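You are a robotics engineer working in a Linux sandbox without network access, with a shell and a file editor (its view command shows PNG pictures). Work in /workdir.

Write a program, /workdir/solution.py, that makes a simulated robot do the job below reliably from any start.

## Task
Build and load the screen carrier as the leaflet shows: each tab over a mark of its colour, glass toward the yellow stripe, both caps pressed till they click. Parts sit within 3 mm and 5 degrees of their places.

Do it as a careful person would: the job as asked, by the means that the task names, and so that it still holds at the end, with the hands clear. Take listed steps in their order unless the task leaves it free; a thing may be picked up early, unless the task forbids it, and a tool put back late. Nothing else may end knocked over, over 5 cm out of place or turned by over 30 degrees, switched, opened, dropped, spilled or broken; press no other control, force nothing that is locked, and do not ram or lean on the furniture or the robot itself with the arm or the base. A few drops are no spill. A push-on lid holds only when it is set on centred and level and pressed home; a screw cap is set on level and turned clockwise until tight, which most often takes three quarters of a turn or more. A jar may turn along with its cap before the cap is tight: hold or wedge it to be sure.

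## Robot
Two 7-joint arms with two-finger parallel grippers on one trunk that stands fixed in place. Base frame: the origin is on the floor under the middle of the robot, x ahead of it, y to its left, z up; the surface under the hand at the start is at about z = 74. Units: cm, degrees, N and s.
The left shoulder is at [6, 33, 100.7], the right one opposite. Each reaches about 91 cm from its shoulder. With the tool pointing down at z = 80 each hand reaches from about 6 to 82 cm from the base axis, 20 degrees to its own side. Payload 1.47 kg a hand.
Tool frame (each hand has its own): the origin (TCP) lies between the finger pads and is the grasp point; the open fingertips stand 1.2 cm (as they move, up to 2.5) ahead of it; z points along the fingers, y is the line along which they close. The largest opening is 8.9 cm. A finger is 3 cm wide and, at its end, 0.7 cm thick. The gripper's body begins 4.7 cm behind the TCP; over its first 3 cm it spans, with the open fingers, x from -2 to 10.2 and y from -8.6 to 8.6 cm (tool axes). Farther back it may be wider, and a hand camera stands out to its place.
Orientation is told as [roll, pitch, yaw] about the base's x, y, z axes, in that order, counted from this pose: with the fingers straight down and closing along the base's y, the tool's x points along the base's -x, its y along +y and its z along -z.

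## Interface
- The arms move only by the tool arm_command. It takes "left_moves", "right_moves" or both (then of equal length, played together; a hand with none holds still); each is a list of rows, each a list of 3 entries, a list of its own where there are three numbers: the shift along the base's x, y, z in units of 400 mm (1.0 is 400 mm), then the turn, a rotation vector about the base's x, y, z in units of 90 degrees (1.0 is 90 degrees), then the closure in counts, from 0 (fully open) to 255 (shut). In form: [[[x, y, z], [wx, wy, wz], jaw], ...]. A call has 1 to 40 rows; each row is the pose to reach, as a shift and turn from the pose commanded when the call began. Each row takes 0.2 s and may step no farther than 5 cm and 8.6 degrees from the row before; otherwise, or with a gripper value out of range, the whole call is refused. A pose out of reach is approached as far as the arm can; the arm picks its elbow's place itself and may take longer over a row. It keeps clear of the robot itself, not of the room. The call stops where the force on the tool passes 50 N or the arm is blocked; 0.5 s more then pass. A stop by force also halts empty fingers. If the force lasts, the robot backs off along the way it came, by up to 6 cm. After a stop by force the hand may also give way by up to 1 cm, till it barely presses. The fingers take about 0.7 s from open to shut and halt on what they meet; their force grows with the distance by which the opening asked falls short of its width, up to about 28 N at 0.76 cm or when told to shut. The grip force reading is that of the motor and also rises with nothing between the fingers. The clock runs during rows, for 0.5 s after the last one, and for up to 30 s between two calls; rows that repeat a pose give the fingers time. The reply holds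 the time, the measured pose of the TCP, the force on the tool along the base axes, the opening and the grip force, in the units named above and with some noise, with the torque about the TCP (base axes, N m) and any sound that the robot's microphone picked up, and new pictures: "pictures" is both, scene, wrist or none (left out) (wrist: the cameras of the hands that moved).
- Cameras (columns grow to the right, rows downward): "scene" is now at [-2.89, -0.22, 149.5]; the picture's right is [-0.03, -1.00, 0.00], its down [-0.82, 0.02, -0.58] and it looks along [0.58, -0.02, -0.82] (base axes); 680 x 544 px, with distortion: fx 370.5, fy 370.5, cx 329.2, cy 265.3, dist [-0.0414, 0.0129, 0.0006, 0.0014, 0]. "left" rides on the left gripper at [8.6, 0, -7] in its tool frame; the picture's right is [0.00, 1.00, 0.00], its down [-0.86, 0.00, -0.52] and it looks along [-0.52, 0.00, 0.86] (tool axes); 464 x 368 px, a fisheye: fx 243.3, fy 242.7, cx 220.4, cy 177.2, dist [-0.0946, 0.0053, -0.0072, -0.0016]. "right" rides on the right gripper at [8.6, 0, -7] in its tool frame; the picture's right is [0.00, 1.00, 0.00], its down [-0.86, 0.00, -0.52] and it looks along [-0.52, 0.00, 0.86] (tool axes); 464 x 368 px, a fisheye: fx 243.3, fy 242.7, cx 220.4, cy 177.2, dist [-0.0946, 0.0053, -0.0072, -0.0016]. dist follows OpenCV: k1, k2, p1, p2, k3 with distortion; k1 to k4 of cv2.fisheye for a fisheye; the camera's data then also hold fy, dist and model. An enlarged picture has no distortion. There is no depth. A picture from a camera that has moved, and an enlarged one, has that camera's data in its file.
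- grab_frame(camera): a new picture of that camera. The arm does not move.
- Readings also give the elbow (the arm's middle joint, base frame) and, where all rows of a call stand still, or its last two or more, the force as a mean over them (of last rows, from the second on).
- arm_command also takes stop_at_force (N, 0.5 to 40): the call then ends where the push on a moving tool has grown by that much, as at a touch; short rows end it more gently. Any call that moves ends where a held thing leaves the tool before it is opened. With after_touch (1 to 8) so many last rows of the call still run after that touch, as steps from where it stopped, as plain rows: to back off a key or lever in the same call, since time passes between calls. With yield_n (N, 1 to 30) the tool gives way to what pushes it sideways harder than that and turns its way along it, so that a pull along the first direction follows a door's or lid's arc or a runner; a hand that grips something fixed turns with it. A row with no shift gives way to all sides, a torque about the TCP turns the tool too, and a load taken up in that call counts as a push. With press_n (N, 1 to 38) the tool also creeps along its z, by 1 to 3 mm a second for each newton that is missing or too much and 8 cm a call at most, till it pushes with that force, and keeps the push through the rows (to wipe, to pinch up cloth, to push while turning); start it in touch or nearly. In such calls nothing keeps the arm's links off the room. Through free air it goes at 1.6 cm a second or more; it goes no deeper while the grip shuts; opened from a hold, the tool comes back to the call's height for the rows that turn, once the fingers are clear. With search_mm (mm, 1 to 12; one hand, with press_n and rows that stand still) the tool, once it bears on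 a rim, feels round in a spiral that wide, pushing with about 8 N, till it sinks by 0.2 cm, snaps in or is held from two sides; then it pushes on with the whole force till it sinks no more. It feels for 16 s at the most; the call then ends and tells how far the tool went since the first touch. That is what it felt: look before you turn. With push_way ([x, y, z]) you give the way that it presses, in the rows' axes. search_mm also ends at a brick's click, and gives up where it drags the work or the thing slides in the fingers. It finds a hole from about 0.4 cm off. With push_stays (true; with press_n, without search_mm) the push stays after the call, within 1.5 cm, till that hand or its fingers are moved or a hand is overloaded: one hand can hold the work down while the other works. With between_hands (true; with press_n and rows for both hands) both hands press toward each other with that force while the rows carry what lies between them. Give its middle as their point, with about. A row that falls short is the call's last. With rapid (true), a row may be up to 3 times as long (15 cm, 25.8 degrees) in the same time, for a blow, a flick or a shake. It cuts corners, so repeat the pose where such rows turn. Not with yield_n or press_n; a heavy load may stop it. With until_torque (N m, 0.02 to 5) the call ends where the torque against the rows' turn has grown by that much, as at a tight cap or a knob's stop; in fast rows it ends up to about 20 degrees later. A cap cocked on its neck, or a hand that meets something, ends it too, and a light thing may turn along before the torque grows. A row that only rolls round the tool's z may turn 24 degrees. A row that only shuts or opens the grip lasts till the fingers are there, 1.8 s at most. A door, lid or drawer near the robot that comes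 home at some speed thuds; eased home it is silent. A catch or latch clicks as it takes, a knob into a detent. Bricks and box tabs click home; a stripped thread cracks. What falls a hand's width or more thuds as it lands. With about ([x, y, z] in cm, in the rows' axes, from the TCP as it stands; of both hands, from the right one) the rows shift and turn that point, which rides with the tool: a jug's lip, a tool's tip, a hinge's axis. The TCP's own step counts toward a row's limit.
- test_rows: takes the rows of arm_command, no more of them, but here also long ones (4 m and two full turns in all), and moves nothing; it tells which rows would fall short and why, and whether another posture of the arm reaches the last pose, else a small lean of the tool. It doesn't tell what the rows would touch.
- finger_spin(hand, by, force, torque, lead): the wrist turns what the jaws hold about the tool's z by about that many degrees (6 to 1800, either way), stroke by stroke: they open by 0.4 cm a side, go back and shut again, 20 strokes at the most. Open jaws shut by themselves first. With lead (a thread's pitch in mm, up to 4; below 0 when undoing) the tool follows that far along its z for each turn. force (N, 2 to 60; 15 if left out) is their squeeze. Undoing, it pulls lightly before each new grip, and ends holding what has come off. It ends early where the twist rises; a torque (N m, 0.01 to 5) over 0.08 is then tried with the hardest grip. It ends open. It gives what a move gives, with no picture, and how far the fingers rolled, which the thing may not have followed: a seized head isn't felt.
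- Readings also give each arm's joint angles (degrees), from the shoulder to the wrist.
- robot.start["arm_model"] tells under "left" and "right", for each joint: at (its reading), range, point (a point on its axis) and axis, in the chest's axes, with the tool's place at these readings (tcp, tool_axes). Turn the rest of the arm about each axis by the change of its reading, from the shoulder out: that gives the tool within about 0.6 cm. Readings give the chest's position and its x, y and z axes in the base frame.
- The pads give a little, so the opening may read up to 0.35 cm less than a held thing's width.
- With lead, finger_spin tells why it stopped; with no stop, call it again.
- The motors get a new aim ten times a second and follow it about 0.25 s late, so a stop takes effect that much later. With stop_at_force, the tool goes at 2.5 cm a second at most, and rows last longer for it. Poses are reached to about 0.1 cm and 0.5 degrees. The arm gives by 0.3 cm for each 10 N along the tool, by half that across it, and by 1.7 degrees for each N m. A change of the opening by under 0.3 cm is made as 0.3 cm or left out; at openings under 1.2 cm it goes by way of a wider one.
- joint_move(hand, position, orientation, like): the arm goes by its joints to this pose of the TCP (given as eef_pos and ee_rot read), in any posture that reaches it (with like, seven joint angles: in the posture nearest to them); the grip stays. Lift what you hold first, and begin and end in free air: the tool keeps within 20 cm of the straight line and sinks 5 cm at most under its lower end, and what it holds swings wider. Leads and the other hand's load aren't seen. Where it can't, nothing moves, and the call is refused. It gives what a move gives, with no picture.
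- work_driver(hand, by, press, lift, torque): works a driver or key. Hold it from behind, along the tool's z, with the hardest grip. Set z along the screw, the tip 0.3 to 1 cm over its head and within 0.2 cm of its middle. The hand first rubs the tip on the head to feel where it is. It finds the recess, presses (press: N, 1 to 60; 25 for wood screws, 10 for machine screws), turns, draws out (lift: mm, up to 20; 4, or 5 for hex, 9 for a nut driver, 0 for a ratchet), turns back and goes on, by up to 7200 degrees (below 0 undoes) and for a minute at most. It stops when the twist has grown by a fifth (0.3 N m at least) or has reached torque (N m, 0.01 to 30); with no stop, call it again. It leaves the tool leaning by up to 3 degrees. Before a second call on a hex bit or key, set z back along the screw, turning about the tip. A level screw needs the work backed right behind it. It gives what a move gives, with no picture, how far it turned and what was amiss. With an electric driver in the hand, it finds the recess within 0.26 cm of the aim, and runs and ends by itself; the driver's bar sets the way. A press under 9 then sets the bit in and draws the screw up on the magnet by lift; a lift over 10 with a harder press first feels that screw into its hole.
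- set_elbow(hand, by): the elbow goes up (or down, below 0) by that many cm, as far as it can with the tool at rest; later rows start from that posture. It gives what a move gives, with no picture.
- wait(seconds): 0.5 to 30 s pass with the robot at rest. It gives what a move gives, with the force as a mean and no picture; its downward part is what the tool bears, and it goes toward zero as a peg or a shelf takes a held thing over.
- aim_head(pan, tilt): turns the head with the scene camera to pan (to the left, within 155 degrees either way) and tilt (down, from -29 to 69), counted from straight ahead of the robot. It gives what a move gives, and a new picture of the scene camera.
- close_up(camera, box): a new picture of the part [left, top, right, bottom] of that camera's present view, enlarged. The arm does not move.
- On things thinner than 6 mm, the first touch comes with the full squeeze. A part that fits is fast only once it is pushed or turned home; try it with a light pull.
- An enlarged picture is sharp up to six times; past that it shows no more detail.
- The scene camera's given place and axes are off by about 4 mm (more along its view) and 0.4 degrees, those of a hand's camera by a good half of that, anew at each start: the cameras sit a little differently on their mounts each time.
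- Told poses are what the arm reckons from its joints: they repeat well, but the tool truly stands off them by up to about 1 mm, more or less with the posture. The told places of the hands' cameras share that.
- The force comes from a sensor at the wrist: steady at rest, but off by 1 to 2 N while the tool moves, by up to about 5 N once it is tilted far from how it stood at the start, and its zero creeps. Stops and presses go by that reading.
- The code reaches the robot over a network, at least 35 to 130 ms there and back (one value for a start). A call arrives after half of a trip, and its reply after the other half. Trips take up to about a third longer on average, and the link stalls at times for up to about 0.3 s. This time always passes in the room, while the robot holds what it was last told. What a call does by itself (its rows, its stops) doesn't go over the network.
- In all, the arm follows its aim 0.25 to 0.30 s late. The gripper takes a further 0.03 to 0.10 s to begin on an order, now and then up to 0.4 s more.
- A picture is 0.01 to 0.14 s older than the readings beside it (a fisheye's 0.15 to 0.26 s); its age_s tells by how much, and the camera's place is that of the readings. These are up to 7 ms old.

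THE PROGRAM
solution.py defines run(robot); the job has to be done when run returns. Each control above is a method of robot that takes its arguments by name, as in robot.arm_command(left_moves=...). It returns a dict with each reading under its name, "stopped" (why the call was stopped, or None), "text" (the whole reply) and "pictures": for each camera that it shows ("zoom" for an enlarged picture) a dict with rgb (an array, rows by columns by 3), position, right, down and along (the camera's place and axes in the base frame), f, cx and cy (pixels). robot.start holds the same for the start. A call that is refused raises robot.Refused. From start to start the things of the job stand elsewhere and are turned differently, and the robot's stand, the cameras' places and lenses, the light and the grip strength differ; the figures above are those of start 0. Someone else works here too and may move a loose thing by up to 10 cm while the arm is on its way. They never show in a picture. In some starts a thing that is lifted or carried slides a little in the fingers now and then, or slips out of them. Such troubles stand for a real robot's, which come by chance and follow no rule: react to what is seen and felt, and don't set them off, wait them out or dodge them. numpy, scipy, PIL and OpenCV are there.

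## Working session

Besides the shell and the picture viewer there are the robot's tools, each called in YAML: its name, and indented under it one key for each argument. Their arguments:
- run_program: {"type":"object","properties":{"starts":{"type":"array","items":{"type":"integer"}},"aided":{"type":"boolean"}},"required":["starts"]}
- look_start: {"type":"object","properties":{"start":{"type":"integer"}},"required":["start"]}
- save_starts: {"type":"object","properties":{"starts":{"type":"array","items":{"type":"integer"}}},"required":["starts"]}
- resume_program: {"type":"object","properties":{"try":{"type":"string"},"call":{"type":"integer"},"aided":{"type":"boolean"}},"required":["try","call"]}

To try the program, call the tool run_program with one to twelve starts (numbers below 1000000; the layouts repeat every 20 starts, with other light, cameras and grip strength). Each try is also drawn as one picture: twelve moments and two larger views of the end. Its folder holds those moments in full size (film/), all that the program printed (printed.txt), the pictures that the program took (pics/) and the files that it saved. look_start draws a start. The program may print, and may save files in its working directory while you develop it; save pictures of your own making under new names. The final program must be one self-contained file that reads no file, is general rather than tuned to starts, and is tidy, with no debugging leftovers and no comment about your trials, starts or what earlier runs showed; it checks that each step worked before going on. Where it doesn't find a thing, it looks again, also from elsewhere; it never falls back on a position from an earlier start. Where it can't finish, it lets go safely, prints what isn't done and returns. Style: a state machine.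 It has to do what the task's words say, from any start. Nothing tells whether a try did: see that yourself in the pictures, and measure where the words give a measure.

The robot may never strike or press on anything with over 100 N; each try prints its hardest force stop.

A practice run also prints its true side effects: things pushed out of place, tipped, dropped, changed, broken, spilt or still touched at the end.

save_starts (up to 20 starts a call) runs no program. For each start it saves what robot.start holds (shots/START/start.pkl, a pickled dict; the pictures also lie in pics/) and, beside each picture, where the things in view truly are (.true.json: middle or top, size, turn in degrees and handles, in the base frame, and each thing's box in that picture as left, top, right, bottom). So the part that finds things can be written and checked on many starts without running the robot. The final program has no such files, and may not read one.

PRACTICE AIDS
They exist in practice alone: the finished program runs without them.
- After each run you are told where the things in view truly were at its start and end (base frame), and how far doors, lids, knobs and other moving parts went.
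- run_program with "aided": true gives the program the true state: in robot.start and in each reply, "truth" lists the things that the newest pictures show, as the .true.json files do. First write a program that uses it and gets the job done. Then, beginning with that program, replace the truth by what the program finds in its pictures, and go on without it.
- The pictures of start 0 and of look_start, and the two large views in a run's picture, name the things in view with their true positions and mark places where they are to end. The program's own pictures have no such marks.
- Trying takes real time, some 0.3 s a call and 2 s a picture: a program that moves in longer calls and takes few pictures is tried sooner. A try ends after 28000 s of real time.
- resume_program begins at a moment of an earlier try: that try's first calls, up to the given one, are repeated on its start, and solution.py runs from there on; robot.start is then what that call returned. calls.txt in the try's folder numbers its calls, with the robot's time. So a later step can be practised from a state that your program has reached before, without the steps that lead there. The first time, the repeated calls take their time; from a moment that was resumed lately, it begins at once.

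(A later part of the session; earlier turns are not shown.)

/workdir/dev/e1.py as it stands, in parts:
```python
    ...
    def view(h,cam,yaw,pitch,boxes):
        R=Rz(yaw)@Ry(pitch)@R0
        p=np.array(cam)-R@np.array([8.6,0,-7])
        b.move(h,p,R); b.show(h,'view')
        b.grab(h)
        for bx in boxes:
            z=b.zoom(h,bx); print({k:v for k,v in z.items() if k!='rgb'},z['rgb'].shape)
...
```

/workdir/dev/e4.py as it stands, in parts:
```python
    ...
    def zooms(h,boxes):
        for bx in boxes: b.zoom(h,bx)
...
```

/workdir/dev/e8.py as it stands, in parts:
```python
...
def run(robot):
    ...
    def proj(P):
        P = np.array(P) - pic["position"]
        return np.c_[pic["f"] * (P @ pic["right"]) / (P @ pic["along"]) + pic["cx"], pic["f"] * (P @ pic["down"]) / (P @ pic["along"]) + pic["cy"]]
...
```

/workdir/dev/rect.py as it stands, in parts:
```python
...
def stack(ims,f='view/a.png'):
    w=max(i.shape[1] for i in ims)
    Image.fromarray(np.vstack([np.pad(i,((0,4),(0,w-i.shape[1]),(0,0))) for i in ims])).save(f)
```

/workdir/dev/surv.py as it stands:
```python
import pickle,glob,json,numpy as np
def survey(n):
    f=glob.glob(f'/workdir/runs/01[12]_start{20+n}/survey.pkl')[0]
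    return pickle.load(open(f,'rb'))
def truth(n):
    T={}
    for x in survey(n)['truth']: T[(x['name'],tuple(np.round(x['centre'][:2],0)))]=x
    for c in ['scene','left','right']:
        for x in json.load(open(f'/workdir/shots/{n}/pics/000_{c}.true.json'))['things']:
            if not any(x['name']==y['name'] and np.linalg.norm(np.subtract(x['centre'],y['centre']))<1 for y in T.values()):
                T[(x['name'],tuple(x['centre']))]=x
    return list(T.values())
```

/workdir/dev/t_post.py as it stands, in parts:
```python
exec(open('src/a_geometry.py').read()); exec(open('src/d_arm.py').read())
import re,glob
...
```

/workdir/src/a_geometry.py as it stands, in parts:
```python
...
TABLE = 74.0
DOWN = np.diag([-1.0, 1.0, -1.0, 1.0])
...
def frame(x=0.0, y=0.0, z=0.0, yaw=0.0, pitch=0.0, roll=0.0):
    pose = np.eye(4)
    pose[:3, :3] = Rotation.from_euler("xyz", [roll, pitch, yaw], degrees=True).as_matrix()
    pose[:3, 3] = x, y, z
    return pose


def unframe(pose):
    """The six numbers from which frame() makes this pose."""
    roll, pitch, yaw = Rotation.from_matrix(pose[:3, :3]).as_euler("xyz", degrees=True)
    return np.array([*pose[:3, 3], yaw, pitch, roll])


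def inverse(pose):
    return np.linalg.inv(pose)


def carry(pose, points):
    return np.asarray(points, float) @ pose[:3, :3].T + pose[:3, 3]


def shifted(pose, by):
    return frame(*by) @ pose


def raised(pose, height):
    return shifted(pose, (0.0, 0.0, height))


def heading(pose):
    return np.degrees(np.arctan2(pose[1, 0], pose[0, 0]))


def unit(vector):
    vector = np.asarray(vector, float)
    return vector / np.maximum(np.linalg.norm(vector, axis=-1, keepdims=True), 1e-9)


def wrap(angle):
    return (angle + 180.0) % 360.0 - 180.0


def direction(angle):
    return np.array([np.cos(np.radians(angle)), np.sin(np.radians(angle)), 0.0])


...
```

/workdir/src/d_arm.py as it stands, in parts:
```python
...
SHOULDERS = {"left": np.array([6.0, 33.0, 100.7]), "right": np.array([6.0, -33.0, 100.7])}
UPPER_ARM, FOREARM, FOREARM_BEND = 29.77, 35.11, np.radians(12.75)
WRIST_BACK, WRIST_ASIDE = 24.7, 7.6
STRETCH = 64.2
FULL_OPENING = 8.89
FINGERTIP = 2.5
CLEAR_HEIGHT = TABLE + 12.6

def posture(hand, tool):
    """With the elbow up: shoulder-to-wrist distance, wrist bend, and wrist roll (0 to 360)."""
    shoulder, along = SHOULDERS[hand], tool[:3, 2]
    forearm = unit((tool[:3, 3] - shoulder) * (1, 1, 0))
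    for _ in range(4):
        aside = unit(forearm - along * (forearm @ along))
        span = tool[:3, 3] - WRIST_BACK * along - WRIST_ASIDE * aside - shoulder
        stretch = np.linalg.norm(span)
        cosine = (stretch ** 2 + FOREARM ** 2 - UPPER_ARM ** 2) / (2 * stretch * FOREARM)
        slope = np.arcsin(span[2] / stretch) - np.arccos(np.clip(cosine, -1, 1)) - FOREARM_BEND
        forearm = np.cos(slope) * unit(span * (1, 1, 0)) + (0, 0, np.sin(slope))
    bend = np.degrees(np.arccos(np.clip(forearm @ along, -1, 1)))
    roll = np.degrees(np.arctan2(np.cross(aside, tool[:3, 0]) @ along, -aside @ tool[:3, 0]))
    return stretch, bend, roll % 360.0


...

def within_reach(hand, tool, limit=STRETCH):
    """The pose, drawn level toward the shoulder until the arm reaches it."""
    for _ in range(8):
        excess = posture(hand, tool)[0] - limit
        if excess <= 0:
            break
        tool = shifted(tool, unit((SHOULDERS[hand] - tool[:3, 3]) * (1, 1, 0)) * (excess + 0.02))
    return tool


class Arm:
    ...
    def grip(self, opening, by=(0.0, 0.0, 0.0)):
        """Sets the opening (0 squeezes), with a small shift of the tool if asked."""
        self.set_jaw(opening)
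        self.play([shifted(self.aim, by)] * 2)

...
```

View /workdir/view/a.png

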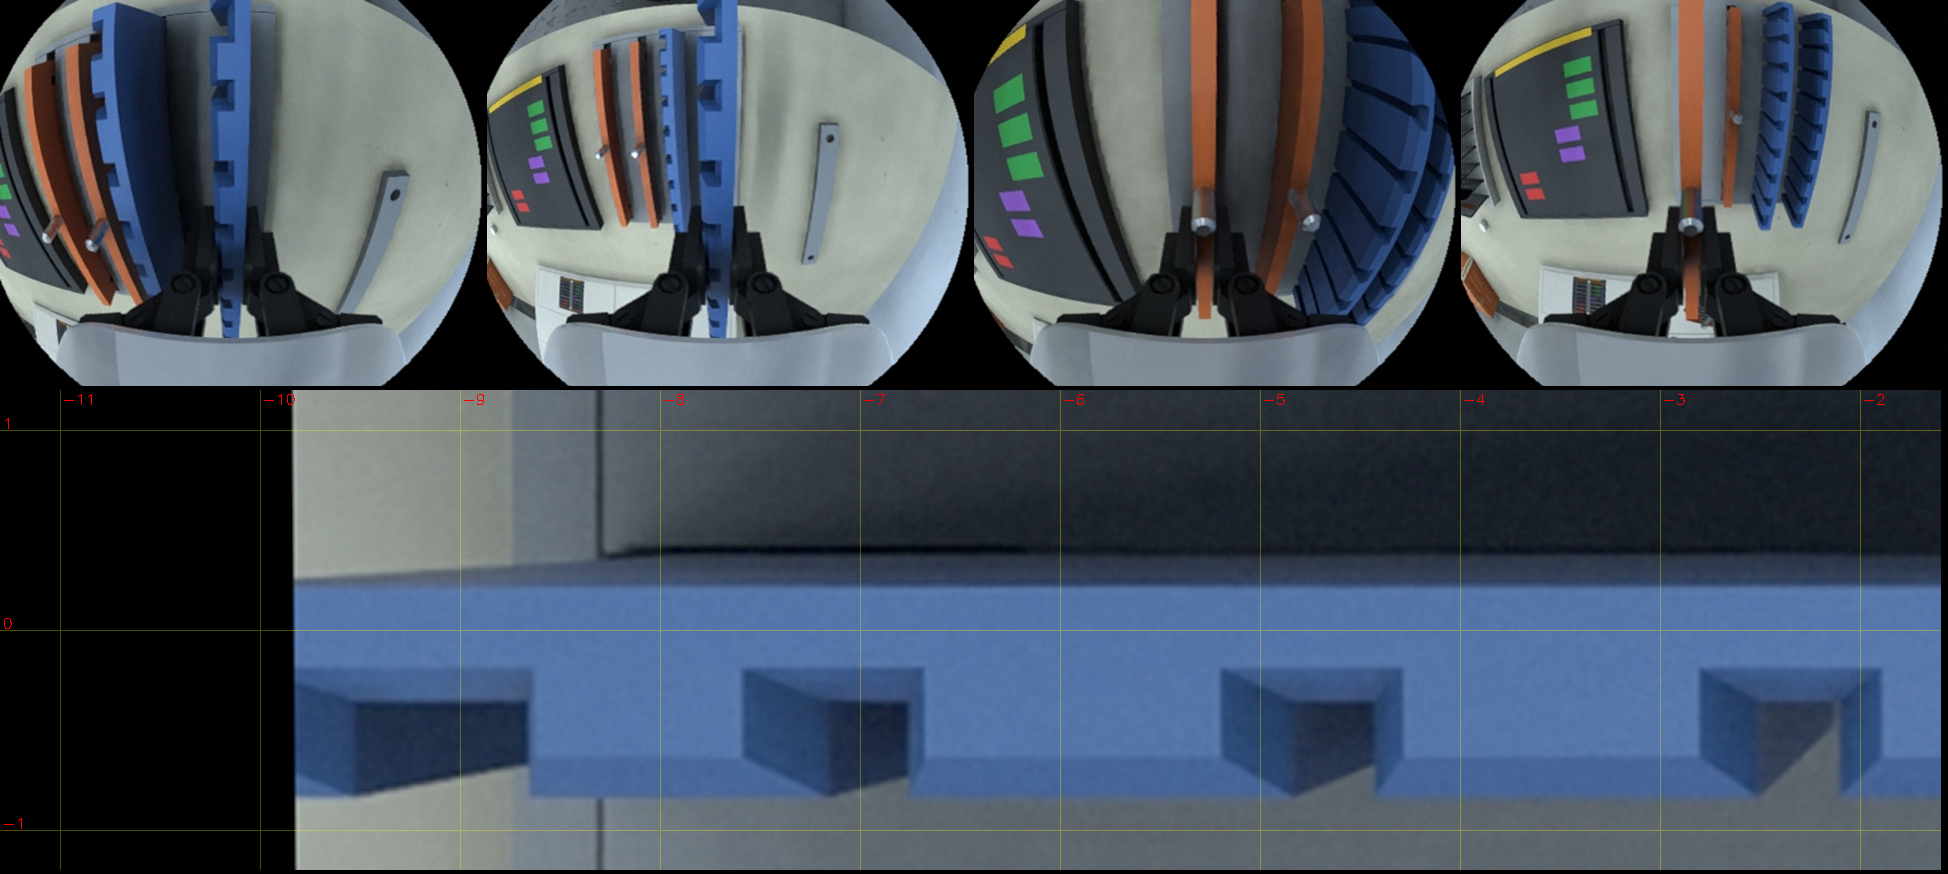

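```bash
cd /workdir; cat > src/b_vision.py <<'E'
# ---------------------------------------------------------------- pictures

HUES = {"red": (358, 9), "orange": (18, 10), "yellow": (49, 13), "green": (136, 30),
        "blue": (219, 14), "purple": (269, 20)}
CONTRASTS = {"red": (1, -0.6, -0.4), "orange": (1, 0, -0.9), "yellow": (0.5, 0.5, -0.7),
             "green": (-0.7, 1, -0.3), "blue": (-0.7, 0, 1), "purple": (0.3, -1, 0.8),
             "dark": (-1, -1, -1), "light": (1, 1, 1), "any": (0, 0, 0)}


def ramp(values, low, high):
    return np.clip((values - low) / (high - low), 0.0, 1.0)


def lookup(image, pixels):
    """The image's values at these fractional pixels (an array of rows of pixels)."""
    pixels = pixels.astype(np.float32)
    return cv2.remap(image, pixels[..., 0], pixels[..., 1], cv2.INTER_LINEAR,
                     borderMode=cv2.BORDER_REPLICATE)


class Picture:
    """A fisheye or undistorted picture, with the camera's pose and the boxes that block its view."""

    def __init__(self, data, correction=np.eye(4)):
        self.rgb = data["rgb"].astype(np.float32)
        self.focal = np.array([data["f"], data.get("fy", data["f"])])
        self.centre = np.array([data["cx"], data["cy"]])
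        self.fisheye = data["dist"] if data.get("model") == "fisheye" else None
        told = np.eye(4)
        told[:3] = np.array([data[key] for key in ("right", "down", "along", "position")]).T
        self.pose = told @ correction
        self.blockers = []
        self.tints = {}

    def project(self, points, pose=None):
        local = carry(inverse(self.pose if pose is None else pose), points)
        if self.fisheye is None:
            return local[..., :2] / np.maximum(local[..., 2:], 1e-3) * self.focal + self.centre
        angle = np.arctan2(np.linalg.norm(local[..., :2], axis=-1, keepdims=True), local[..., 2:])
        bent = angle * np.polyval([*self.fisheye[::-1], 1.0], angle ** 2)
        return unit(local[..., :2]) * bent * self.focal + self.centre

    def sees(self, points):
        eye = self.pose[:3, 3]
        pixels = self.project(points)
        seen = np.all((pixels > 3) & (pixels < np.array(self.rgb.shape[1::-1]) - 4), axis=-1)
        if self.fisheye is not None:
            seen &= unit(points - eye) @ self.pose[:3, 2] > np.cos(np.radians(54.0))
        for pose, low, high in self.blockers:
            start = carry(inverse(pose), eye)
            rays = carry(inverse(pose), points) - start + 1e-9
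            near, far = (low - start) / rays, (high - start) / rays
            enter, leave = np.minimum(near, far).max(-1), np.maximum(near, far).min(-1)
            seen &= (enter > leave) | (leave < 0) | ((1 - enter) * np.linalg.norm(rays, axis=-1) < 0.3)
        return seen

    def tint(self, name):
        """For each pixel, from 0 to 1, how much it has of this colour."""
        if name not in self.tints:
            smooth = cv2.GaussianBlur(self.rgb, (0, 0), 0.8)
            hue, saturation, value = cv2.split(cv2.cvtColor(smooth / 255, cv2.COLOR_RGB2HSV))
            if name in HUES:
                middle, width = HUES[name]
                tint = (ramp(np.abs(wrap(hue - middle)), 1.6 * width, width)
                        * ramp(saturation, 0.28, 0.42) * ramp(saturation * value, 0.04, 0.08))
            else:
                tint = self.neutral_tint(name, smooth + 1, (saturation < 0.35) & (value > 0.25))
            self.tints[name] = tint.astype(np.float32)
        return self.tints[name]

    @staticmethod
    def neutral_tint(name, rgb, pale):
        """Greys are told apart by how their brightness and blueness differ from the table's."""
        logs = np.log(rgb)
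        bright = logs.mean(-1)
        blue = cv2.GaussianBlur(logs[..., 2] - logs[..., :2].mean(-1), (0, 0), 1.0)
        table = pale & (blue < np.percentile(blue[pale], 15) + 0.04)
        blue = blue - np.median(blue[table])
        table = pale & (np.abs(blue) < 0.05)
        nearby = cv2.GaussianBlur(np.float32(table), (0, 0), 25) + 1e-3
        level = np.median(bright[table])
        bright = bright - level - cv2.GaussianBlur(np.float32(table * (bright - level)), (0, 0), 25) / nearby
        return {"table": ramp(np.abs(blue), 0.11, 0.06) * ramp(np.abs(bright + 0.1), 0.45, 0.3),
                "grey": ramp(np.abs(blue - 0.2), 0.13, 0.08) * ramp(np.abs(bright + 0.15), 0.55, 0.4),
                "white": ramp(bright, 0.07, 0.17),
                "dark": ramp(bright, -0.4, -0.65)}[name]


def stitched(zooms):
    """One picture from enlarged parts of the same view."""
    focal = zooms[0]["f"]
    spans = [(-np.array([zoom["cx"], zoom["cy"]]) * focal / zoom["f"],
              np.array(zoom["rgb"].shape[1::-1]) * focal / zoom["f"]) for zoom in zooms]
    first = np.min([corner for corner, _ in spans], axis=0)
    width, height = (np.max([corner + size for corner, size in spans], axis=0) - first).astype(int)
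    rgb = np.zeros((height, width, 3), np.uint8)
    for zoom, (corner, _) in zip(zooms, spans):
        placement = np.c_[np.eye(2) * focal / zoom["f"], corner - first]
        cv2.warpAffine(zoom["rgb"], placement, (width, height), rgb, borderMode=cv2.BORDER_TRANSPARENT)
    return Picture({**zooms[0], "rgb": rgb, "cx": -first[0], "cy": -first[1]})


# ---------------------------------------------------------------- searching by colour

def patch(tint, weight, xs, ys, zs):
    """Points that should show this colour (weight over 0) or should not (under 0)."""
    points = np.array(list(itertools.product(*map(np.atleast_1d, (xs, ys, zs)))), float)
    return tint, weight / len(points), points


def search(picture, patches, centre, reach, headings, cell, count=1, apart=2.0, least=0.35):
    """The level poses near the centre at which the patches agree best with the picture.

    Returns up to count pairs of a score (1 is full agreement) and a pose, the best first.
    """
    margin = int(max(np.linalg.norm(points[:, :2], axis=1).max() for *_, points in patches) / cell) + 2
    nx, ny = (np.broadcast_to(reach, 2) / cell).astype(int)
    grid = np.stack(np.meshgrid(np.arange(-nx - margin, nx + margin + 1),
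                                np.arange(-ny - margin, ny + margin + 1), [0], indexing="ij"), -1)
    grid = grid[:, :, 0] * cell + centre
    layers = {}
    for height in {point[2] for *_, points in patches for point in points}:
        plane = grid + (0, 0, height)
        pixels, seen = picture.project(plane), picture.sees(plane)
        for tint in {tint for tint, _, points in patches if height in points[:, 2]}:
            layer = np.float32((2 * lookup(picture.tint(tint), pixels) - 1) * seen)
            layers[tint, height] = cv2.GaussianBlur(layer, (0, 0), 0.6)
    best = np.full((2 * nx + 1, 2 * ny + 1), -np.inf, np.float32)
    turns = np.zeros_like(best)
    for yaw in headings:
        score = np.zeros_like(best)
        for tint, weight, points in patches:
            total = np.zeros_like(best)
            cells = np.round(carry(frame(yaw=yaw), points)[:, :2] / cell).astype(int) + margin
            for (i, j), height in zip(cells, points[:, 2]):
                total += layers[tint, height][i:i + 2 * nx + 1, j:j + 2 * ny + 1]
            score += weight * total
        turns[score > best] = yaw
        best = np.maximum(best, score)
    best = best / sum(abs(weight) * len(points) for _, weight, points in patches)
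    best += 0.05 * cv2.GaussianBlur(best, (0, 0), 2.0)
    places, found = grid[margin:-margin, margin:-margin], []
    while len(found) < count and best.max() > least:
        peak = np.unravel_index(best.argmax(), best.shape)
        found.append((float(best[peak]), frame(*places[peak], turns[peak])))
        best[np.linalg.norm(places - places[peak], axis=-1) < apart] = -np.inf
    return found


# ---------------------------------------------------------------- fitting edges

def edge(start, end, contrast, wall=True, spacing=0.4):
    """Samples of an edge that has its face on the left, seen from above.

    Each row holds a point, the edge's direction, the way out of the face, the colour by which
    the face differs from what lies beyond, and whether a wall hangs down from the edge.
    """
    start, end = np.array(start, float), np.array(end, float)
    count = max(2, int(np.linalg.norm(end - start) / spacing))
    along = unit(end - start)
    rest = [*along, *unit(np.cross(along, (0, 0, 1))), *unit(CONTRASTS[contrast]), wall]
    return np.array([[*(start + (end - start) * (k + 0.5) / count), *rest] for k in range(count)])


def outline(corners, contrast, wall=True, spacing=0.4):
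    return np.vstack([edge(start, end, contrast, wall, spacing)
                      for start, end in zip(corners, [*corners[1:], corners[0]])])


def rectangle(x, y, z, length, width):
    return [(x + i * length / 2, y + j * width / 2, z) for i, j in ((-1, -1), (1, -1), (1, 1), (-1, 1))]


def circle(x, y, z, radius, sides=12):
    return [np.array([x, y, z]) + direction(360 * k / sides) * radius * 1.015 for k in range(sides)]


def moved_edges(edges, pose):
    turn = pose[:3, :3].T
    return np.c_[carry(pose, edges[:, :3]), edges[:, 3:6] @ turn, edges[:, 6:9] @ turn, edges[:, 9:]]


@dataclass
class Matches:
    """Edge points of a model, and the lines in a picture on which they were found."""
    picture: Picture
    points: np.ndarray
    pixels: np.ndarray
    normals: np.ndarray
    expected: int

    def misses(self, pose, camera=None):
        return np.sum((self.picture.project(carry(pose, self.points), camera) - self.pixels)
                      * self.normals, axis=1)


def match_edges(picture, edges, pose, reach):
    """Looks for each visible edge point within reach (cm) of where the pose puts it."""
    placed = moved_edges(edges, pose)
    sight = placed[:, :3] - picture.pose[:3, 3]
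    clean = (placed[:, 12] == 0) | (np.sum(sight * placed[:, 6:9], axis=1) > 0)
    usable = clean & picture.sees(placed[:, :3])
    edges, placed, sight = edges[usable], placed[usable], sight[usable]
    if not len(edges):
        return Matches(picture, np.zeros((0, 3)), np.zeros((0, 2)), np.zeros((0, 2)), 0)
    pixels = picture.project(placed[:, :3])
    tangents = unit(picture.project(placed[:, :3] + 0.01 * placed[:, 3:6]) - pixels)
    normals = tangents[:, ::-1] * (1, -1)
    outward = picture.project(placed[:, :3] + 0.01 * placed[:, 6:9]) - pixels
    normals *= np.sign(np.sum(normals * outward, axis=1, keepdims=True))
    span = np.maximum(2.5, reach * picture.focal[0] / np.linalg.norm(sight, axis=1))[:, None]
    offsets = np.arange(-np.ceil(span.max()) - 2, np.ceil(span.max()) + 2.1, 0.5)
    lines = pixels[:, None] + offsets[:, None] * normals[:, None]
    profile = sum(lookup(picture.rgb, lines + k * tangents[:, None]) for k in (-1, 0, 1)) / 3
    slope = -2 * ndimage.gaussian_filter1d(profile, 1.5, axis=1, order=1)
    contrast = placed[:, None, 9:12]
    strength = np.where(contrast.any(axis=2), np.sum(slope * contrast, axis=2), np.linalg.norm(slope, axis=2))
    peaks = (strength == ndimage.maximum_filter1d(strength, 3, axis=1)) & (np.abs(offsets) <= span)
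    merit = peaks * (strength > 2.5) * np.sqrt(np.abs(strength)) * np.exp(-(offsets / span) ** 2)
    rows = np.flatnonzero(merit.max(axis=1) > 0)
    at = merit[rows].argmax(axis=1)
    before, top, after = (strength[rows, at + k] for k in (-1, 0, 1))
    found = offsets[at] + 0.25 * (after - before) / np.maximum(2 * top - before - after, 1e-6)
    return Matches(picture, edges[rows, :3], pixels[rows] + found[:, None] * normals[rows],
                   normals[rows], len(edges))


def adjust(misses, values, freedom, softness):
    """Robust least squares. freedom says how far each value may stray from zero."""
    freedom = np.array(freedom, float)
    free = np.flatnonzero(freedom)
    values = np.array(values, float)
    for _ in range(3):
        now = misses(values)
        slopes = np.array([(misses(values + 1e-3 * np.eye(len(values))[k]) - now) / 1e-3 for k in free]).T
        step = np.zeros(len(free))
        for _ in range(6):
            weighted = slopes.T / (1 + ((now + slopes @ step) / softness) ** 2) ** 2 / softness ** 2
            step = -np.linalg.solve(weighted @ slopes + np.diag(freedom[free] ** -2),
                                    weighted @ now + values[free] / freedom[free] ** 2)
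        values[free] += step
    return values


@dataclass
class Fit:
    pose: np.ndarray
    support: float
    matches: Matches


def fit(picture, edges, guess, freedom, reach=0.4):
    """Moves the pose until the edges lie on those of the picture.

    freedom holds the leeway for x, y, z, yaw, pitch and roll in the thing's own frame.
    support is the share of the visible edge points that were found in their places.
    """
    values = np.zeros(6)
    for share in (1.0, 1.0, 0.5, 0.25, 0.1, 0.1):
        matches = match_edges(picture, edges, guess @ frame(*values), reach * share)
        if len(matches.points) < 8:
            return Fit(guess, 0.0, matches)
        softness = max(0.8, 1.5 * np.percentile(np.abs(matches.misses(guess @ frame(*values))), 75))
        values = adjust(lambda v: matches.misses(guess @ frame(*v)), values, freedom, softness)
    pose = guess @ frame(*values)
    return Fit(pose, np.sum(np.abs(matches.misses(pose)) < 1.0) / matches.expected, matches)


E
cat > src/c_parts.py <<'E'
# ---------------------------------------------------------------- the things

SLOTS = np.linspace(-7.2, 7.2, 7)
SLOT_COLOURS = ["green"] * 3 + ["purple"] * 2 + ["red"] * 2
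TAB_PLACES = {"green": 5.6, "purple": 3.0, "red": -5.0}
TAB_HEIGHTS = {"green": 1.3, "purple": 1.5, "red": 1.7}
PIN_SPACING = 9.4
BASE_SIZE = np.array([22.8, 21.0, 1.6])


def box(x, y, low, high, length, width):
    return np.array([x - length / 2, y - width / 2, low]), np.array([x + length / 2, y + width / 2, high])


@dataclass(eq=False)
class Kind:
    """The looks of a kind of part and the ways to handle it."""
    name: str
    size: tuple             # length, width and height of its body
    rest: float             # height of its top over the table, where it waits
    patches: list           # for searching by colour
    edges: np.ndarray       # for fitting
    extras: list = field(default_factory=list)      # boxes of what stands out from the body
    depth: float = 0.0      # how far the fingers reach down past its top
    openings: tuple = ()    # of the fingers, to take it and to let it go
    entry: float = 0.0      # how far it slides into its seat
    tilts: tuple = (0,)     # of the hand, in the part's own plane
    offsets: tuple = (0.0,)     # of the grip, along the part

    @property
    def boxes(self):
        length, width, height = self.size
        return [box(0, 0, -height, 0, length, width), *self.extras]


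def base_kind():
    length, width, height = BASE_SIZE
    marks = [(colour, u, TAB_PLACES[colour]) for u, colour in zip(SLOTS, SLOT_COLOURS)]
    patches = [patch(colour, 1.0, u + np.array([-0.4, 0.4]), v + np.array([-1.1, 1.1]), height)
               for colour, u, v in marks]
    patches.append(patch("yellow", 2.0, -10.77, np.linspace(-7, 7, 6), height))
    edges = [outline(rectangle(u, v, height, 1.6, 3.2), colour, wall=False) for colour, u, v in marks]
    edges.append(edge((-10.28, -7.2, height), (-10.28, 7.2, height), "yellow", wall=False))
    edges.append(outline(rectangle(0, 0, height, length, width), "dark", spacing=0.7))
    return Kind("base", (length, width, 0.0), 0.0, patches, np.vstack(edges),
                [box(0, 0, 0, height, length, width)])


def panel_kind():
    mouths = [(-10.1, -8.7), *((u - 0.455, u + 0.455) for u in SLOTS), (8.7, 10.1)]
    edges = [edge((-10.6, -0.55, 0), (10.6, -0.55, 0), "blue"),
             edge((10.6, -0.5, 0), (10.6, 0.25, 0), "blue", spacing=0.15),
             edge((-10.6, 0.25, 0), (-10.6, -0.5, 0), "blue", spacing=0.15)]
    for low, high in mouths:
        edges += [edge((low, -0.08, 0), (low, 0.28, 0), "blue", wall=False),
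                  edge((high, 0.28, 0), (high, -0.08, 0), "blue", wall=False)]
    for (_, low), (high, _) in zip(mouths, mouths[1:]):
        edges.append(edge((high, 0.55, -0.45), (low, 0.55, -0.45), "blue"))
    ribs = np.linspace(-8.4, 8.4, 8)
    patches = [patch("blue", 2.0, np.linspace(-10.3, 10.3, 12), -0.3, (0.0, -2.0, -4.5)),
               patch("blue", 1.0, ribs, 0.3, 0.0),
               patch("blue", -1.0, (-11.3, 11.3), -0.2, 0.0),
               patch("blue", -1.0, ribs, (-1.1, 1.1), 0.0)]
    return Kind("side panel", (21.2, 1.1, 6.6), 7.1, patches, np.vstack(edges), depth=3.2,
                openings=(2.3, 2.1), entry=1.1, tilts=(0, 10, 20, 30), offsets=(0.0, -2.5, 2.5))


def rail_kind():
    edges = [outline(rectangle(0, 0, 0, 20.0, 0.8), "orange"),
             edge((10, -0.3, 0), (10, 0.3, 0), "orange", spacing=0.1),
             edge((-10, 0.3, 0), (-10, -0.3, 0), "orange", spacing=0.1)]
    along = np.linspace(-9.6, 9.6, 10)
    patches = [patch("orange", 2.0, along, 0.0, (0.0, -1.0, -2.0)),
               patch("orange", -1.0, (-10.6, 10.6), 0.0, 0.0),
               patch("orange", -1.0, along, (-0.9, 0.9), 0.0)]
    return Kind("cross rail", (20.0, 0.8, 3.5), 4.0, patches, np.vstack(edges),
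                [box(0, 0, 0, 2.1, 0.9, 0.9)], depth=2.2, openings=(2.2, 1.7), entry=1.4,
                tilts=(0, 10, 20, 30), offsets=(-1.0, 1.0, -3.5, 3.5, -5.5, 5.5))


def screen_kind(colour):
    place, top = TAB_PLACES[colour], TAB_HEIGHTS[colour]
    corners = np.array([(place - 1.1, 0.19, 0.1), (place - 1.1, 0.19, top),
                        (place + 1.1, 0.19, top), (place + 1.1, 0.19, 0.1)])
    edges = []
    for start, end, outward in zip(corners, corners[1:], [(-1, 0, 0), (0, 0, 1), (1, 0, 0)]):
        edges.append(edge(start, end, colour, wall=False, spacing=0.2))
        edges[-1][:, 6:9] = outward
    patches = [patch(colour, 2.0, place + np.array([-0.7, 0.0, 0.7]), 0.2, (0.3, top - 0.4)),
               patch(colour, -1.0, place + np.array([-1.6, 1.6]), 0.2, (0.3, top - 0.4))]
    return Kind(f"{colour} screen", (16.4, 0.3, 7.4), 8.0, patches, np.vstack(edges),
                [box(place, 0.19, 0, top, 2.2, 0.1)], depth=1.7, openings=(1.5, 0.95), entry=5.5,
                offsets=(-0.2 if colour == "purple" else 0.0,))


def bar_kind():
    edges = [outline(rectangle(0, 0, 0, 22.0, 2.4), "any"),
             edge((11, -1, 0), (11, 1, 0), "any", spacing=0.2),
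             edge((-11, 1, 0), (-11, -1, 0), "any", spacing=0.2)]
    edges += [outline(circle(x, 0, 0, 0.515)[::-1], "any", wall=False) for x in (-PIN_SPACING, PIN_SPACING)]
    along = np.linspace(-10.5, 10.5, 8)
    patches = [patch("grey", 3.0, along, (-0.7, 0.7), 0.0),
               patch("table", 1.0, along, (-2.4, 2.4), -0.5),
               patch("grey", -1.0, along, (-2.0, 2.0), -0.5),
               patch("grey", -0.7, (-11.8, 11.8), (-0.5, 0.5), -0.5)]
    return Kind("keeper bar", (22.0, 2.4, 1.0), 1.0, patches, np.vstack(edges), depth=0.88,
                openings=(4.0, 3.1), entry=2.1, tilts=(0, 10, 20, 30), offsets=(-3.0,))


def cap_kind():
    def ring(tint, weight, radius, z):
        return tint, weight / 8, np.array(circle(0, 0, z, radius, 8))

    patches = [ring("white", 2.0, 0.6, 0.0), ring("white", -1.0, 1.6, 0.0), ring("table", 1.0, 2.4, -0.8)]
    return Kind("cap", (2.2, 2.2, 1.7), 1.7, patches, outline(circle(0, 0, 0, 1.05, 16), "light", wall=False),
                depth=1.55, openings=(4.0, 3.2), entry=1.1, tilts=(0, 15, 30, 40))


BASE, PANEL, RAIL, BAR, CAP = base_kind(), panel_kind(), rail_kind(), bar_kind(), cap_kind()
SCREENS = {colour: screen_kind(colour) for colour in TAB_PLACES}


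E
cat > dev/mod.py <<'E'
import glob
exec(''.join(open(f).read() for f in sorted(glob.glob('/workdir/src/[a-e]_*.py'))))
E
cat > dev/t_search.py <<'E'
import sys,time; sys.path.insert(0,'dev')
from surv import *; from mod import *
def tp(x,dz,yaw): return frame(*x['centre'][:2],dz,x['yaw']+yaw)
for n in map(int,sys.argv[1:]) if len(sys.argv)>1 else range(20):
    t0=time.time(); s=survey(n); T=truth(n); g=lambda k:[x for x in T if k in x['name']]
    pic=stitched(s['zooms']); out=f'{n:2d}'
    def rep(found,tr,yaw,mod):
        o=''
        for sc,p in found:
            x=min(tr,key=lambda x:np.linalg.norm(p[:2,3]-x['centre'][:2])); d=p[:2,3]-x['centre'][:2]
            o+=f' {sc:.2f}'+(f'({d[0]:.1f},{d[1]:.1f},{(heading(p)-x["yaw"]-yaw+mod/2)%mod-mod/2:.0f})' if np.linalg.norm(d)<3 else 'X')
        return o
    c=lambda k:np.array([62,0,TABLE+k.rest])
    out+=' base'+rep(search(pic,BASE.patches,c(BASE),(30,40),np.arange(0,360,3),.4,2,15,0),g('base'),90,360)
    out+=' pan'+rep(search(pic,PANEL.patches,c(PANEL),(35,62),np.arange(0,360,2),.3,3,2.8,0),g('ribbed'),90,360)
    out+=' rail'+rep(search(pic,RAIL.patches,c(RAIL),(35,62),np.arange(0,180,2),.3,3,2.8,0),g('notched'),0,180)
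    out+=' bar'+rep(search(pic,BAR.patches,c(BAR),(35,70),np.arange(0,180,2),.3,2,12,0),g('keeper'),90,180)
    out+=' cap'+rep(search(pic,CAP.patches,c(CAP),(40,70),[0],.2,3,3,0),g('cap'),0,1e-6)
    print(out,f'{time.time()-t0:.1f}s')
E
python dev/t_search.py
```

```text
 0 base 0.83(-1.2,-0.1,-1) pan 0.83(-1.7,0.1,179) 0.77(-1.5,-0.1,179) 0.74X rail 0.75(-1.2,0.2,-3) 0.71(-0.7,0.3,-3) 0.63X bar 1.03(-1.0,0.2,0) 0.53X cap 1.04(-1.6,0.2,0) 0.96(-1.4,0.1,-0) 0.76X 1.6s
 1 base 0.90(0.3,-0.5,1) pan 0.79(-0.2,-0.8,176) 0.77(-0.3,-0.6,178) 0.75X rail 0.77(-0.2,-0.6,-2) 0.74(0.2,-0.4,-2) 0.64(-2.8,-0.7,2) bar 1.02(0.2,-0.6,0) 0.51X cap 1.04(-0.1,-0.4,-0) 1.03(-0.2,-0.7,0) 0.66X 1.7s
 2 base 0.85(-1.3,-0.5,-1) pan 0.81(-1.4,-0.5,-180) 0.66(-1.3,-0.6,178) 0.60X rail 0.70(-1.2,-0.2,-2) 0.69(-1.1,-0.3,-2) 0.65X bar 1.00(-0.9,-0.3,-1) 0.48X cap 1.04(-1.4,-0.4,0) 0.84(-1.4,-0.4,-0) 0.78X 1.6s
 3 base 0.89(0.5,0.4,0) pan 0.79(-0.2,0.2,179) 0.77(-0.2,0.0,179) 0.73X rail 0.79(0.1,0.4,-1) 0.74(-0.5,0.3,-1) 0.61X bar 1.01(0.3,0.4,0) 0.52X cap 1.04(0.2,0.1,-0) 0.97(0.6,0.1,0) 0.75X 1.6s
 4 base 0.92(-0.5,0.0,0) pan 0.79(-0.9,-0.1,179) 0.77(-1.0,-0.2,179) 0.64X rail 0.68(-0.6,0.0,-3) 0.68(-1.0,-0.1,-3) 0.58(2.7,-0.3,-3) bar 1.02(-0.4,-0.2,-1) 0.48X cap 1.04(-0.4,0.1,-0) 1.04(-0.4,-0.1,-0) 0.63X 1.5s
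 5 base 0.89(-0.2,-0.8,1) pan 0.78(-0.7,-0.7,179) 0.76(-0.9,-0.9,179) 0.69X rail 0.77(-0.4,-0.6,-1) 0.73(-0.1,-0.4,-1) 0.66X bar 1.01(-0.1,-0.5,1) 0.52X cap 1.04(-0.1,-0.6,-0) 1.04(-0.1,-0.8,0) 0.65X 1.5s
 6 base 0.90(-0.4,-0.4,0) pan 0.82(-0.3,-0.6,178) 0.79(-0.5,-0.4,178) 0.68X rail 0.76(-0.2,-0.3,-2) 0.72(-0.6,-0.5,-2) 0.59X bar 1.02(0.1,-0.4,0) 0.53X cap 1.04(-0.4,-0.2,-0) 1.04(-0.6,-0.3,0) 0.63X 1.5s
 7 base 0.90(0.8,-0.1,-1) pan 0.77(0.8,0.1,177) 0.74(0.9,0.3,177) 0.65X rail 0.64(1.2,0.2,1) 0.63(1.1,0.1,1) 0.59(-1.8,-0.1,3) bar 0.97(1.6,0.5,1) 0.47X cap 1.04(0.9,-0.5,0) 0.78X 0.77X 1.6s
 8 base 0.91(0.5,0.2,0) pan 0.79(0.3,0.4,179) 0.63(-2.7,1.0,-175) 0.62(1.8,-2.0,165) rail 0.74(0.3,0.5,-1) 0.73(0.4,0.3,-1) 0.61(-2.6,1.2,3) bar 1.01(0.5,0.5,1) 0.55X cap 1.04(0.4,0.1,0) 1.03(0.4,0.1,-0) 0.69X 1.6s
 9 base 0.96(0.8,0.2,1) pan 0.78(0.5,0.1,179) 0.64(-2.5,0.4,-175) 0.62(0.5,0.3,179) rail 0.73(0.5,0.5,-1) 0.72(0.5,0.4,-1) 0.60(-2.5,0.7,3) bar 0.98(1.1,1.1,1) 0.48X cap 1.04(0.8,-0.1,-0) 1.04(0.9,-0.0,0) 0.71X 1.6s
10 base 0.92(0.5,-0.3,-1) pan 0.81(-0.3,-0.6,179) 0.73(-0.2,-0.4,179) 0.60X rail 0.66(0.1,-0.3,-1) 0.65(0.2,-0.1,-1) 0.53X bar 1.01(0.4,-0.5,1) 0.50X cap 1.04(0.7,0.0,0) 1.04(0.8,0.0,-0) 0.71X 1.5s
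11 base 0.93(-0.2,-0.4,-1) pan 0.84(-0.9,-0.6,178) 0.81(-0.8,-0.8,178) 0.71X rail 0.77(-0.4,-0.4,-2) 0.71(-0.3,-0.2,-2) 0.57X bar 0.98(-0.1,-0.7,-1) 0.56X cap 1.04(-0.5,-0.3,-0) 1.04(-0.6,-0.2,0) 0.69X 1.5s
12 base 0.87(-1.0,-0.3,0) pan 0.81(-1.7,-1.0,-180) 0.63(1.3,-1.0,176) 0.61(-1.9,-1.1,-180) rail 0.72(-1.5,-0.6,0) 0.68(-1.4,-0.4,0) 0.54(1.6,-0.7,-4) bar 0.98(-1.4,-1.1,1) 0.50X cap 1.04(-0.4,-0.2,-0) 0.84(-0.9,-0.0,-0) 0.65X 1.6s
13 base 0.90(0.3,-0.4,1) pan 0.81(-0.1,-0.3,177) 0.79X 0.78(-0.2,-0.4,177) rail 0.84(-0.3,-0.2,-1) 0.79(0.1,-0.1,-1) 0.64(-2.9,-0.7,1) bar 1.01(0.2,-0.1,-1) 0.59X cap 1.04(0.7,-0.8,0) 1.04(0.7,-0.5,0) 0.65X 1.5s
14 base 0.90(-0.2,-0.6,1) pan 0.79(-0.3,-0.5,177) 0.73(-0.5,-0.6,177) 0.64X rail 0.64(-0.4,-0.4,-3) 0.64(0.0,-0.2,-3) 0.57X bar 1.02(0.0,-0.2,0) 0.48X cap 1.04(-0.3,-0.7,-0) 1.04(-0.4,-0.7,0) 0.70X 1.5s
15 base 0.83(0.2,-0.5,-1) pan 0.80(-0.3,-0.8,-180) 0.62(-0.1,-0.6,-180) 0.59X rail 0.76(0.2,-0.4,-2) 0.72(0.3,-0.3,-2) 0.60(-2.8,-0.1,4) bar 1.00(0.3,-0.6,1) 0.49X cap 1.04(0.1,-0.4,-0) 1.04(0.2,-0.4,-0) 0.76X 1.5s
16 base 0.93(1.3,0.2,0) pan 0.77(0.7,0.2,179) 0.70(0.7,0.4,179) 0.63(-2.6,0.7,-177) rail 0.67(0.9,0.5,-1) 0.67(0.9,0.4,-1) 0.59(-2.1,0.7,5) bar 1.01(1.3,0.4,1) 0.59X cap 1.04(1.6,-0.2,-0) 1.04(1.3,-0.4,-0) 0.82X 1.6s
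17 base 0.93(-0.3,0.4,0) pan 0.82(-0.9,-0.2,-180) 0.78(-0.9,-0.0,-180) 0.61X rail 0.71(-0.6,0.2,-2) 0.69(-0.3,0.4,-2) 0.56X bar 0.99(-0.5,0.4,-1) 0.48X cap 1.04(0.0,0.5,-0) 1.02(-0.2,0.6,0) 0.57X 1.5s
18 base 0.89(0.6,-0.4,1) pan 0.81(0.5,-0.7,179) 0.65(0.4,-0.8,179) 0.61X rail 0.70(0.9,-0.4,-1) 0.68(0.8,-0.5,-3) 0.63X bar 1.01(0.8,-0.4,1) 0.49X cap 1.04(0.9,-0.4,0) 1.04(0.8,-0.4,-0) 0.65X 1.5s
19 base 0.92(0.2,0.0,0) pan 0.78(-0.3,-0.4,178) 0.62X 0.61(-0.1,-0.2,178) rail 0.69(-0.2,-0.1,-2) 0.66(-0.2,0.1,0) 0.58X bar 1.00(-0.1,-0.3,0) 0.50X cap 1.04(0.1,-0.1,0) 1.04(0.1,0.0,-0) 0.80X 1.6s
```

```bash
cd /workdir; python - <<'E'
s=open('src/d_arm.py').read()
a=s.index('def posture'); b=s.index('def within_reach')
s=s[:a]+'''def posture(hand, tools):
    """With the elbow up: shoulder-to-wrist distance, wrist bend, and wrist roll (0 to 360)."""
    def dot(a, b):
        return np.sum(a * b, axis=-1, keepdims=True)

    reach, along, across = tools[..., :3, 3] - SHOULDERS[hand], tools[..., :3, 2], tools[..., :3, 0]
    forearm = unit(reach * (1, 1, 0))
    for _ in range(4):
        aside = unit(forearm - along * dot(forearm, along))
        span = reach - WRIST_BACK * along - WRIST_ASIDE * aside
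        stretch = np.sqrt(dot(span, span))
        cosine = (stretch ** 2 + FOREARM ** 2 - UPPER_ARM ** 2) / (2 * stretch * FOREARM)
        slope = np.arcsin(span[..., 2:] / stretch) - np.arccos(np.clip(cosine, -1, 1)) - FOREARM_BEND
        forearm = np.cos(slope) * unit(span * (1, 1, 0)) + np.sin(slope) * (0, 0, 1)
    bend = np.degrees(np.arccos(np.clip(dot(forearm, along), -1, 1)))
    roll = np.degrees(np.arctan2(dot(np.cross(aside, across), along), -dot(aside, across))) % 360.0
    return stretch[..., 0], bend[..., 0], roll[..., 0]


def strain(hand, tools):
    """How awkward tool poses are for the arm; IMPOSSIBLE or more if it can't take them."""
    stretch, bend, roll = posture(hand, tools)
    room = np.minimum(roll, 360.0 - roll)
    beyond = np.maximum(0.0, np.max([stretch - STRETCH, (18.0 - bend) / 5, (12.0 - room) / 5], axis=0))
    return (np.maximum(0.0, stretch - 63.0) + np.maximum(0.0, 30.0 - bend) / 6
            + (np.maximum(0.0, 45.0 - room) / 18) ** 2 + IMPOSSIBLE * (beyond + (beyond > 0)))


'''+s[b:]
s=s.replace("STRETCH = 64.2\n","STRETCH = 64.2\nIMPOSSIBLE = 100.0\n")
open('src/d_arm.py','w').write(s)
s=open('src/b_vision.py').read()
s=s.replace("cell, count=1, apart=2.0, least=0.35):","cell, count=1, apart=(2.0, 2.0), least=0.35):")
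s=s.replace("        best[np.linalg.norm(places - places[peak], axis=-1) < apart] = -np.inf","        best[np.all(np.abs(carry(inverse(found[-1][1]), places)[..., :2]) < apart, axis=-1)] = -np.inf")
open('src/b_vision.py','w').write(s)
s=open('src/c_parts.py').read()
s=s.replace("offsets=(-0.2 if colour == \"purple\" else 0.0,))","offsets=tuple(x for x in (-0.2, -2.0, 2.4) if abs(x - place) > 2.9))")
s=s.replace("SCREENS = {colour: screen_kind(colour) for colour in TAB_PLACES}\n",'''SCREENS = {colour: screen_kind(colour) for colour in TAB_PLACES}


@dataclass(eq=False)
class Part:
    """A part and its pose: in the robot's frame while it is loose, else in that of what bears it."""
    kind: Kind
    pose: np.ndarray


def leaflet_steps():
    """The parts in the leaflet's order, each with its pose in the finished carrier."""
    return ([Part(PANEL, frame(0, 8.35, 7.13, 180)), Part(PANEL, frame(0, -8.35, 7.13))]
            + [Part(RAIL, frame(u, 0, 9.3, 90)) for u in (PIN_SPACING, -PIN_SPACING)]
            + [Part(SCREENS[colour], frame(u, 0, 9.0, 90))
               for u, colour in zip(SLOTS[::-1], SLOT_COLOURS[::-1])]
            + [Part(BAR, frame(0, 0, 10.3))]
            + [Part(CAP, frame(u, 0, 12.0)) for u in (PIN_SPACING, -PIN_SPACING)])
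''')
s=s.replace("    offsets: tuple = (0.0,)     # of the grip, along the part\n","    offsets: tuple = (0.0,)     # of the grip, along the part\n    turns: tuple = (0,)     # about its upright axis, that leave it the same\n")
s=s.replace("offsets=(-1.0, 1.0, -3.5, 3.5, -5.5, 5.5))","offsets=(1.0, 3.5, 5.5), turns=(0, 180))")
s=s.replace("offsets=(-3.0,))","offsets=(-3.0,), turns=(0, 180))")
s=s.replace("tilts=(0, 15, 30, 40))","tilts=(0, 15, 30, 40), turns=range(0, 360, 15))")
open('src/c_parts.py','w').write(s)
E
cat > src/e_plan.py <<'E'
# ---------------------------------------------------------------- choosing grips

HOVER = 0.8


def grip_pose(offset, depth, yaw, tilt):
    """The tool's pose in a part's frame, with the fingers' lowest corner that deep."""
    tips = frame(offset, 0.0, 1.5 * np.sin(np.radians(tilt)) - depth, yaw, tilt)
    return tips @ frame(z=FINGERTIP) @ DOWN


def hand_points(opening):
    """Points on the fingers, the gripper's body and its camera, in the tool's frame."""
    half = opening / 2
    rings = [((-1.5, 1.5), (half, half + 0.7), 2.5), ((-1.5, 1.5), (half + 1.4,), 1.6),
             ((-1.5, 1.5), (half + 2.6,), -1.8), ((-2.0, 2.0), (7.5,), -4.0),
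             ((-3.5, 4.0), (0.0, 6.0), -7.0), ((-4.5,), (0.0, 5.0), -13.0), ((8.0, 11.5), (0.0, 3.0), -5.0)]
    return np.array([(x, side * y, z) for xs, ys, z in rings for x in xs for y in ys for side in (-1, 1)])


def crowding(tools, opening, obstacles):
    """For each tool pose, how far the hand would get into the margin round the obstacles."""
    points = np.einsum("...ij,nj->...ni", tools[..., :3, :3], hand_points(opening)) + tools[..., None, :3, 3]
    worst = np.zeros(tools.shape[:-2])
    for pose, low, high in obstacles:
        local = carry(inverse(pose), points)
        worst = np.maximum(worst, 0.8 + np.minimum(local - low, high - local).min(-1).max(-1))
    return worst


@dataclass
class Plan:
    cost: float
    hand: str
    grip: np.ndarray        # the tool in the frame of the part where it waits
    seat_grip: np.ndarray   # the tool in the frame of the part's seat


def plan_transfer(kind, source, target, obstacles=(), hands=SHOULDERS):
    """The easiest way to take a part from one pose to the other without changing the grip."""
    choices = list(itertools.product(kind.offsets, (0, 180), kind.tilts))
    grips = np.array([grip_pose(offset, kind.depth, yaw, tilt) for offset, yaw, tilt in choices])
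    grips = np.array([frame(yaw=turn) for turn in kind.turns])[:, None] @ grips
    awkward = np.array([0.035 * tilt + 0.2 * abs(offset) + 0.3 * (offset * np.cos(np.radians(yaw)) > 0)
                        for offset, yaw, tilt in choices])
    taking, setting = source @ grips, target @ grips
    crowded = 4 * crowding(taking, kind.openings[0], obstacles) ** 2
    plans = []
    for hand in hands:
        take = crowded + np.maximum(strain(hand, taking), strain(hand, raised(taking, 2.0)))
        put = np.maximum(strain(hand, setting), strain(hand, raised(setting, kind.entry + HOVER)))
        if kind is BAR:
            put[1:] = np.inf    # the fingers must come down on the side that has no tall tabs
        costs = take.min(axis=0) + put.min(axis=0) + awkward
        best = costs.argmin()
        plans.append(Plan(costs[best], hand, grips[take[:, best].argmin(), best],
                          grips[put[:, best].argmin(), best]))
    return min(plans, key=lambda plan: plan.cost)


E
cat > dev/t_plan.py <<'E'
import sys,time; sys.path.insert(0,'dev')
from surv import *; from mod import *
def parts(n):
    T=truth(n); g=lambda k:[x for x in T if k in x['name']]
    tp=lambda x,k,yaw:Part(k,frame(*x['centre'][:2],TABLE+k.rest,x['yaw']+yaw))
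    P=[tp(x,PANEL,270) for x in g('ribbed')]+[tp(x,RAIL,0) for x in g('notched')]+[tp(x,BAR,90) for x in g('keeper')]+[tp(x,CAP,0) for x in g('cap')]
    P+=[tp(x,SCREENS[x['name'].split('-')[0]],180) for x in g('tabbed')]
    return tp(g('base')[0],BASE,90).pose,P
def evaluate(base,P,show=False):
    P=list(P); tot=0; out=''
    for st in leaflet_steps():
        c=[(plan_transfer(st.kind,p.pose,base@st.pose),p) for p in P if p.kind is st.kind]
        pl,p=min(c,key=lambda c:c[0].cost); P.remove(p); tot+=pl.cost
        e=unframe(pl.seat_grip@DOWN)
        out+=f' {pl.hand[0]}{abs(e[4]):.0f}/{pl.cost:.1f}'
    return tot,out
if __name__=='__main__':
  for n in range(20):
    base,P=parts(n); t0=time.time()
    sc=[p for p in P if 'screen' in p.kind.name]
    drag=0
    while max(plan_transfer(p.kind,p.pose,frame(50,-10,83,0)).cost for p in sc)>IMPOSSIBLE:
        drag+=.5
        for p in sc: p.pose=shifted(p.pose,(-.5,0,0))
    R=[(evaluate(shifted(base,(-d,0,0)),P),d) for d in range(0,19,1)]
    feas=[d for (t,o),d in R if t<IMPOSSIBLE]
    (t,o),d=min(R,key=lambda r:r[0][0]+.4*r[1]+3*(r[1]>0))
    print(n,'drag',drag,'first',feas[:1],'best',d,f'{t:.1f}',o)
E
python dev/t_plan.py
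```

```text
0 drag 0 first [0] best 0 1.3  l0/0.0 l0/0.0 l0/0.2 l0/0.2 r0/0.0 r0/0.0 r0/0.0 r0/0.0 r0/0.0 r0/0.0 r0/0.0 l0/0.6 r0/0.0 r0/0.0
1 drag 0 first [0] best 0 2.4  l0/0.0 r0/0.5 r0/0.2 l0/0.2 r0/0.0 r0/0.0 r0/0.0 r0/0.0 r0/0.0 r0/0.0 r0/0.0 l0/0.6 r0/0.0 r15/0.5
2 drag 0 first [0] best 0 3.3  l0/0.2 l0/0.0 l0/0.2 l0/0.2 r0/0.0 r0/0.0 l0/0.0 r0/0.0 r0/0.0 r0/0.0 r0/0.5 l10/1.0 r0/0.4 r15/0.5
3 drag 0 first [0] best 0 1.9  l0/0.0 r0/0.0 r0/0.2 l0/0.2 r0/0.0 r0/0.0 r0/0.0 r0/0.0 r0/0.0 r0/0.0 r0/0.0 l0/0.6 r0/0.0 r15/0.5
4 drag 0 first [0] best 0 2.0  l0/0.0 l0/0.0 l0/0.2 l0/0.2 r0/0.0 r0/0.0 r0/0.0 r0/0.0 r0/0.0 r0/0.0 r0/0.0 l0/0.6 l0/0.2 r15/0.5
5 drag 0 first [0] best 0 3.9  l0/0.0 l0/1.0 r10/0.6 l0/0.2 r0/0.0 r0/0.0 r0/0.0 r0/0.0 r0/0.0 r0/0.1 r0/0.1 l0/0.9 r0/0.3 l15/0.5
6 drag 0 first [0] best 0 1.8  l0/0.0 l0/0.0 l0/0.2 l0/0.2 r0/0.0 r0/0.0 r0/0.0 r0/0.0 r0/0.0 r0/0.0 r0/0.0 l0/0.6 r0/0.0 l15/0.5Traceback (most recent call last):
  File "/workdir/dev/t_plan.py", line 25, in <module>
    R=[(evaluate(shifted(base,(-d,0,0)),P),d) for d in range(0,19,1)]
        ~~~~~~~~^^^^^^^^^^^^^^^^^^^^^^^^^^
  File "/workdir/dev/t_plan.py", line 13, in evaluate
    pl,p=min(c,key=lambda c:c[0].cost); P.remove(p); tot+=pl.cost
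         ~~~^^^^^^^^^^^^^^^^^^^^^^^^^^
ValueError: min() iterable argument is empty
```

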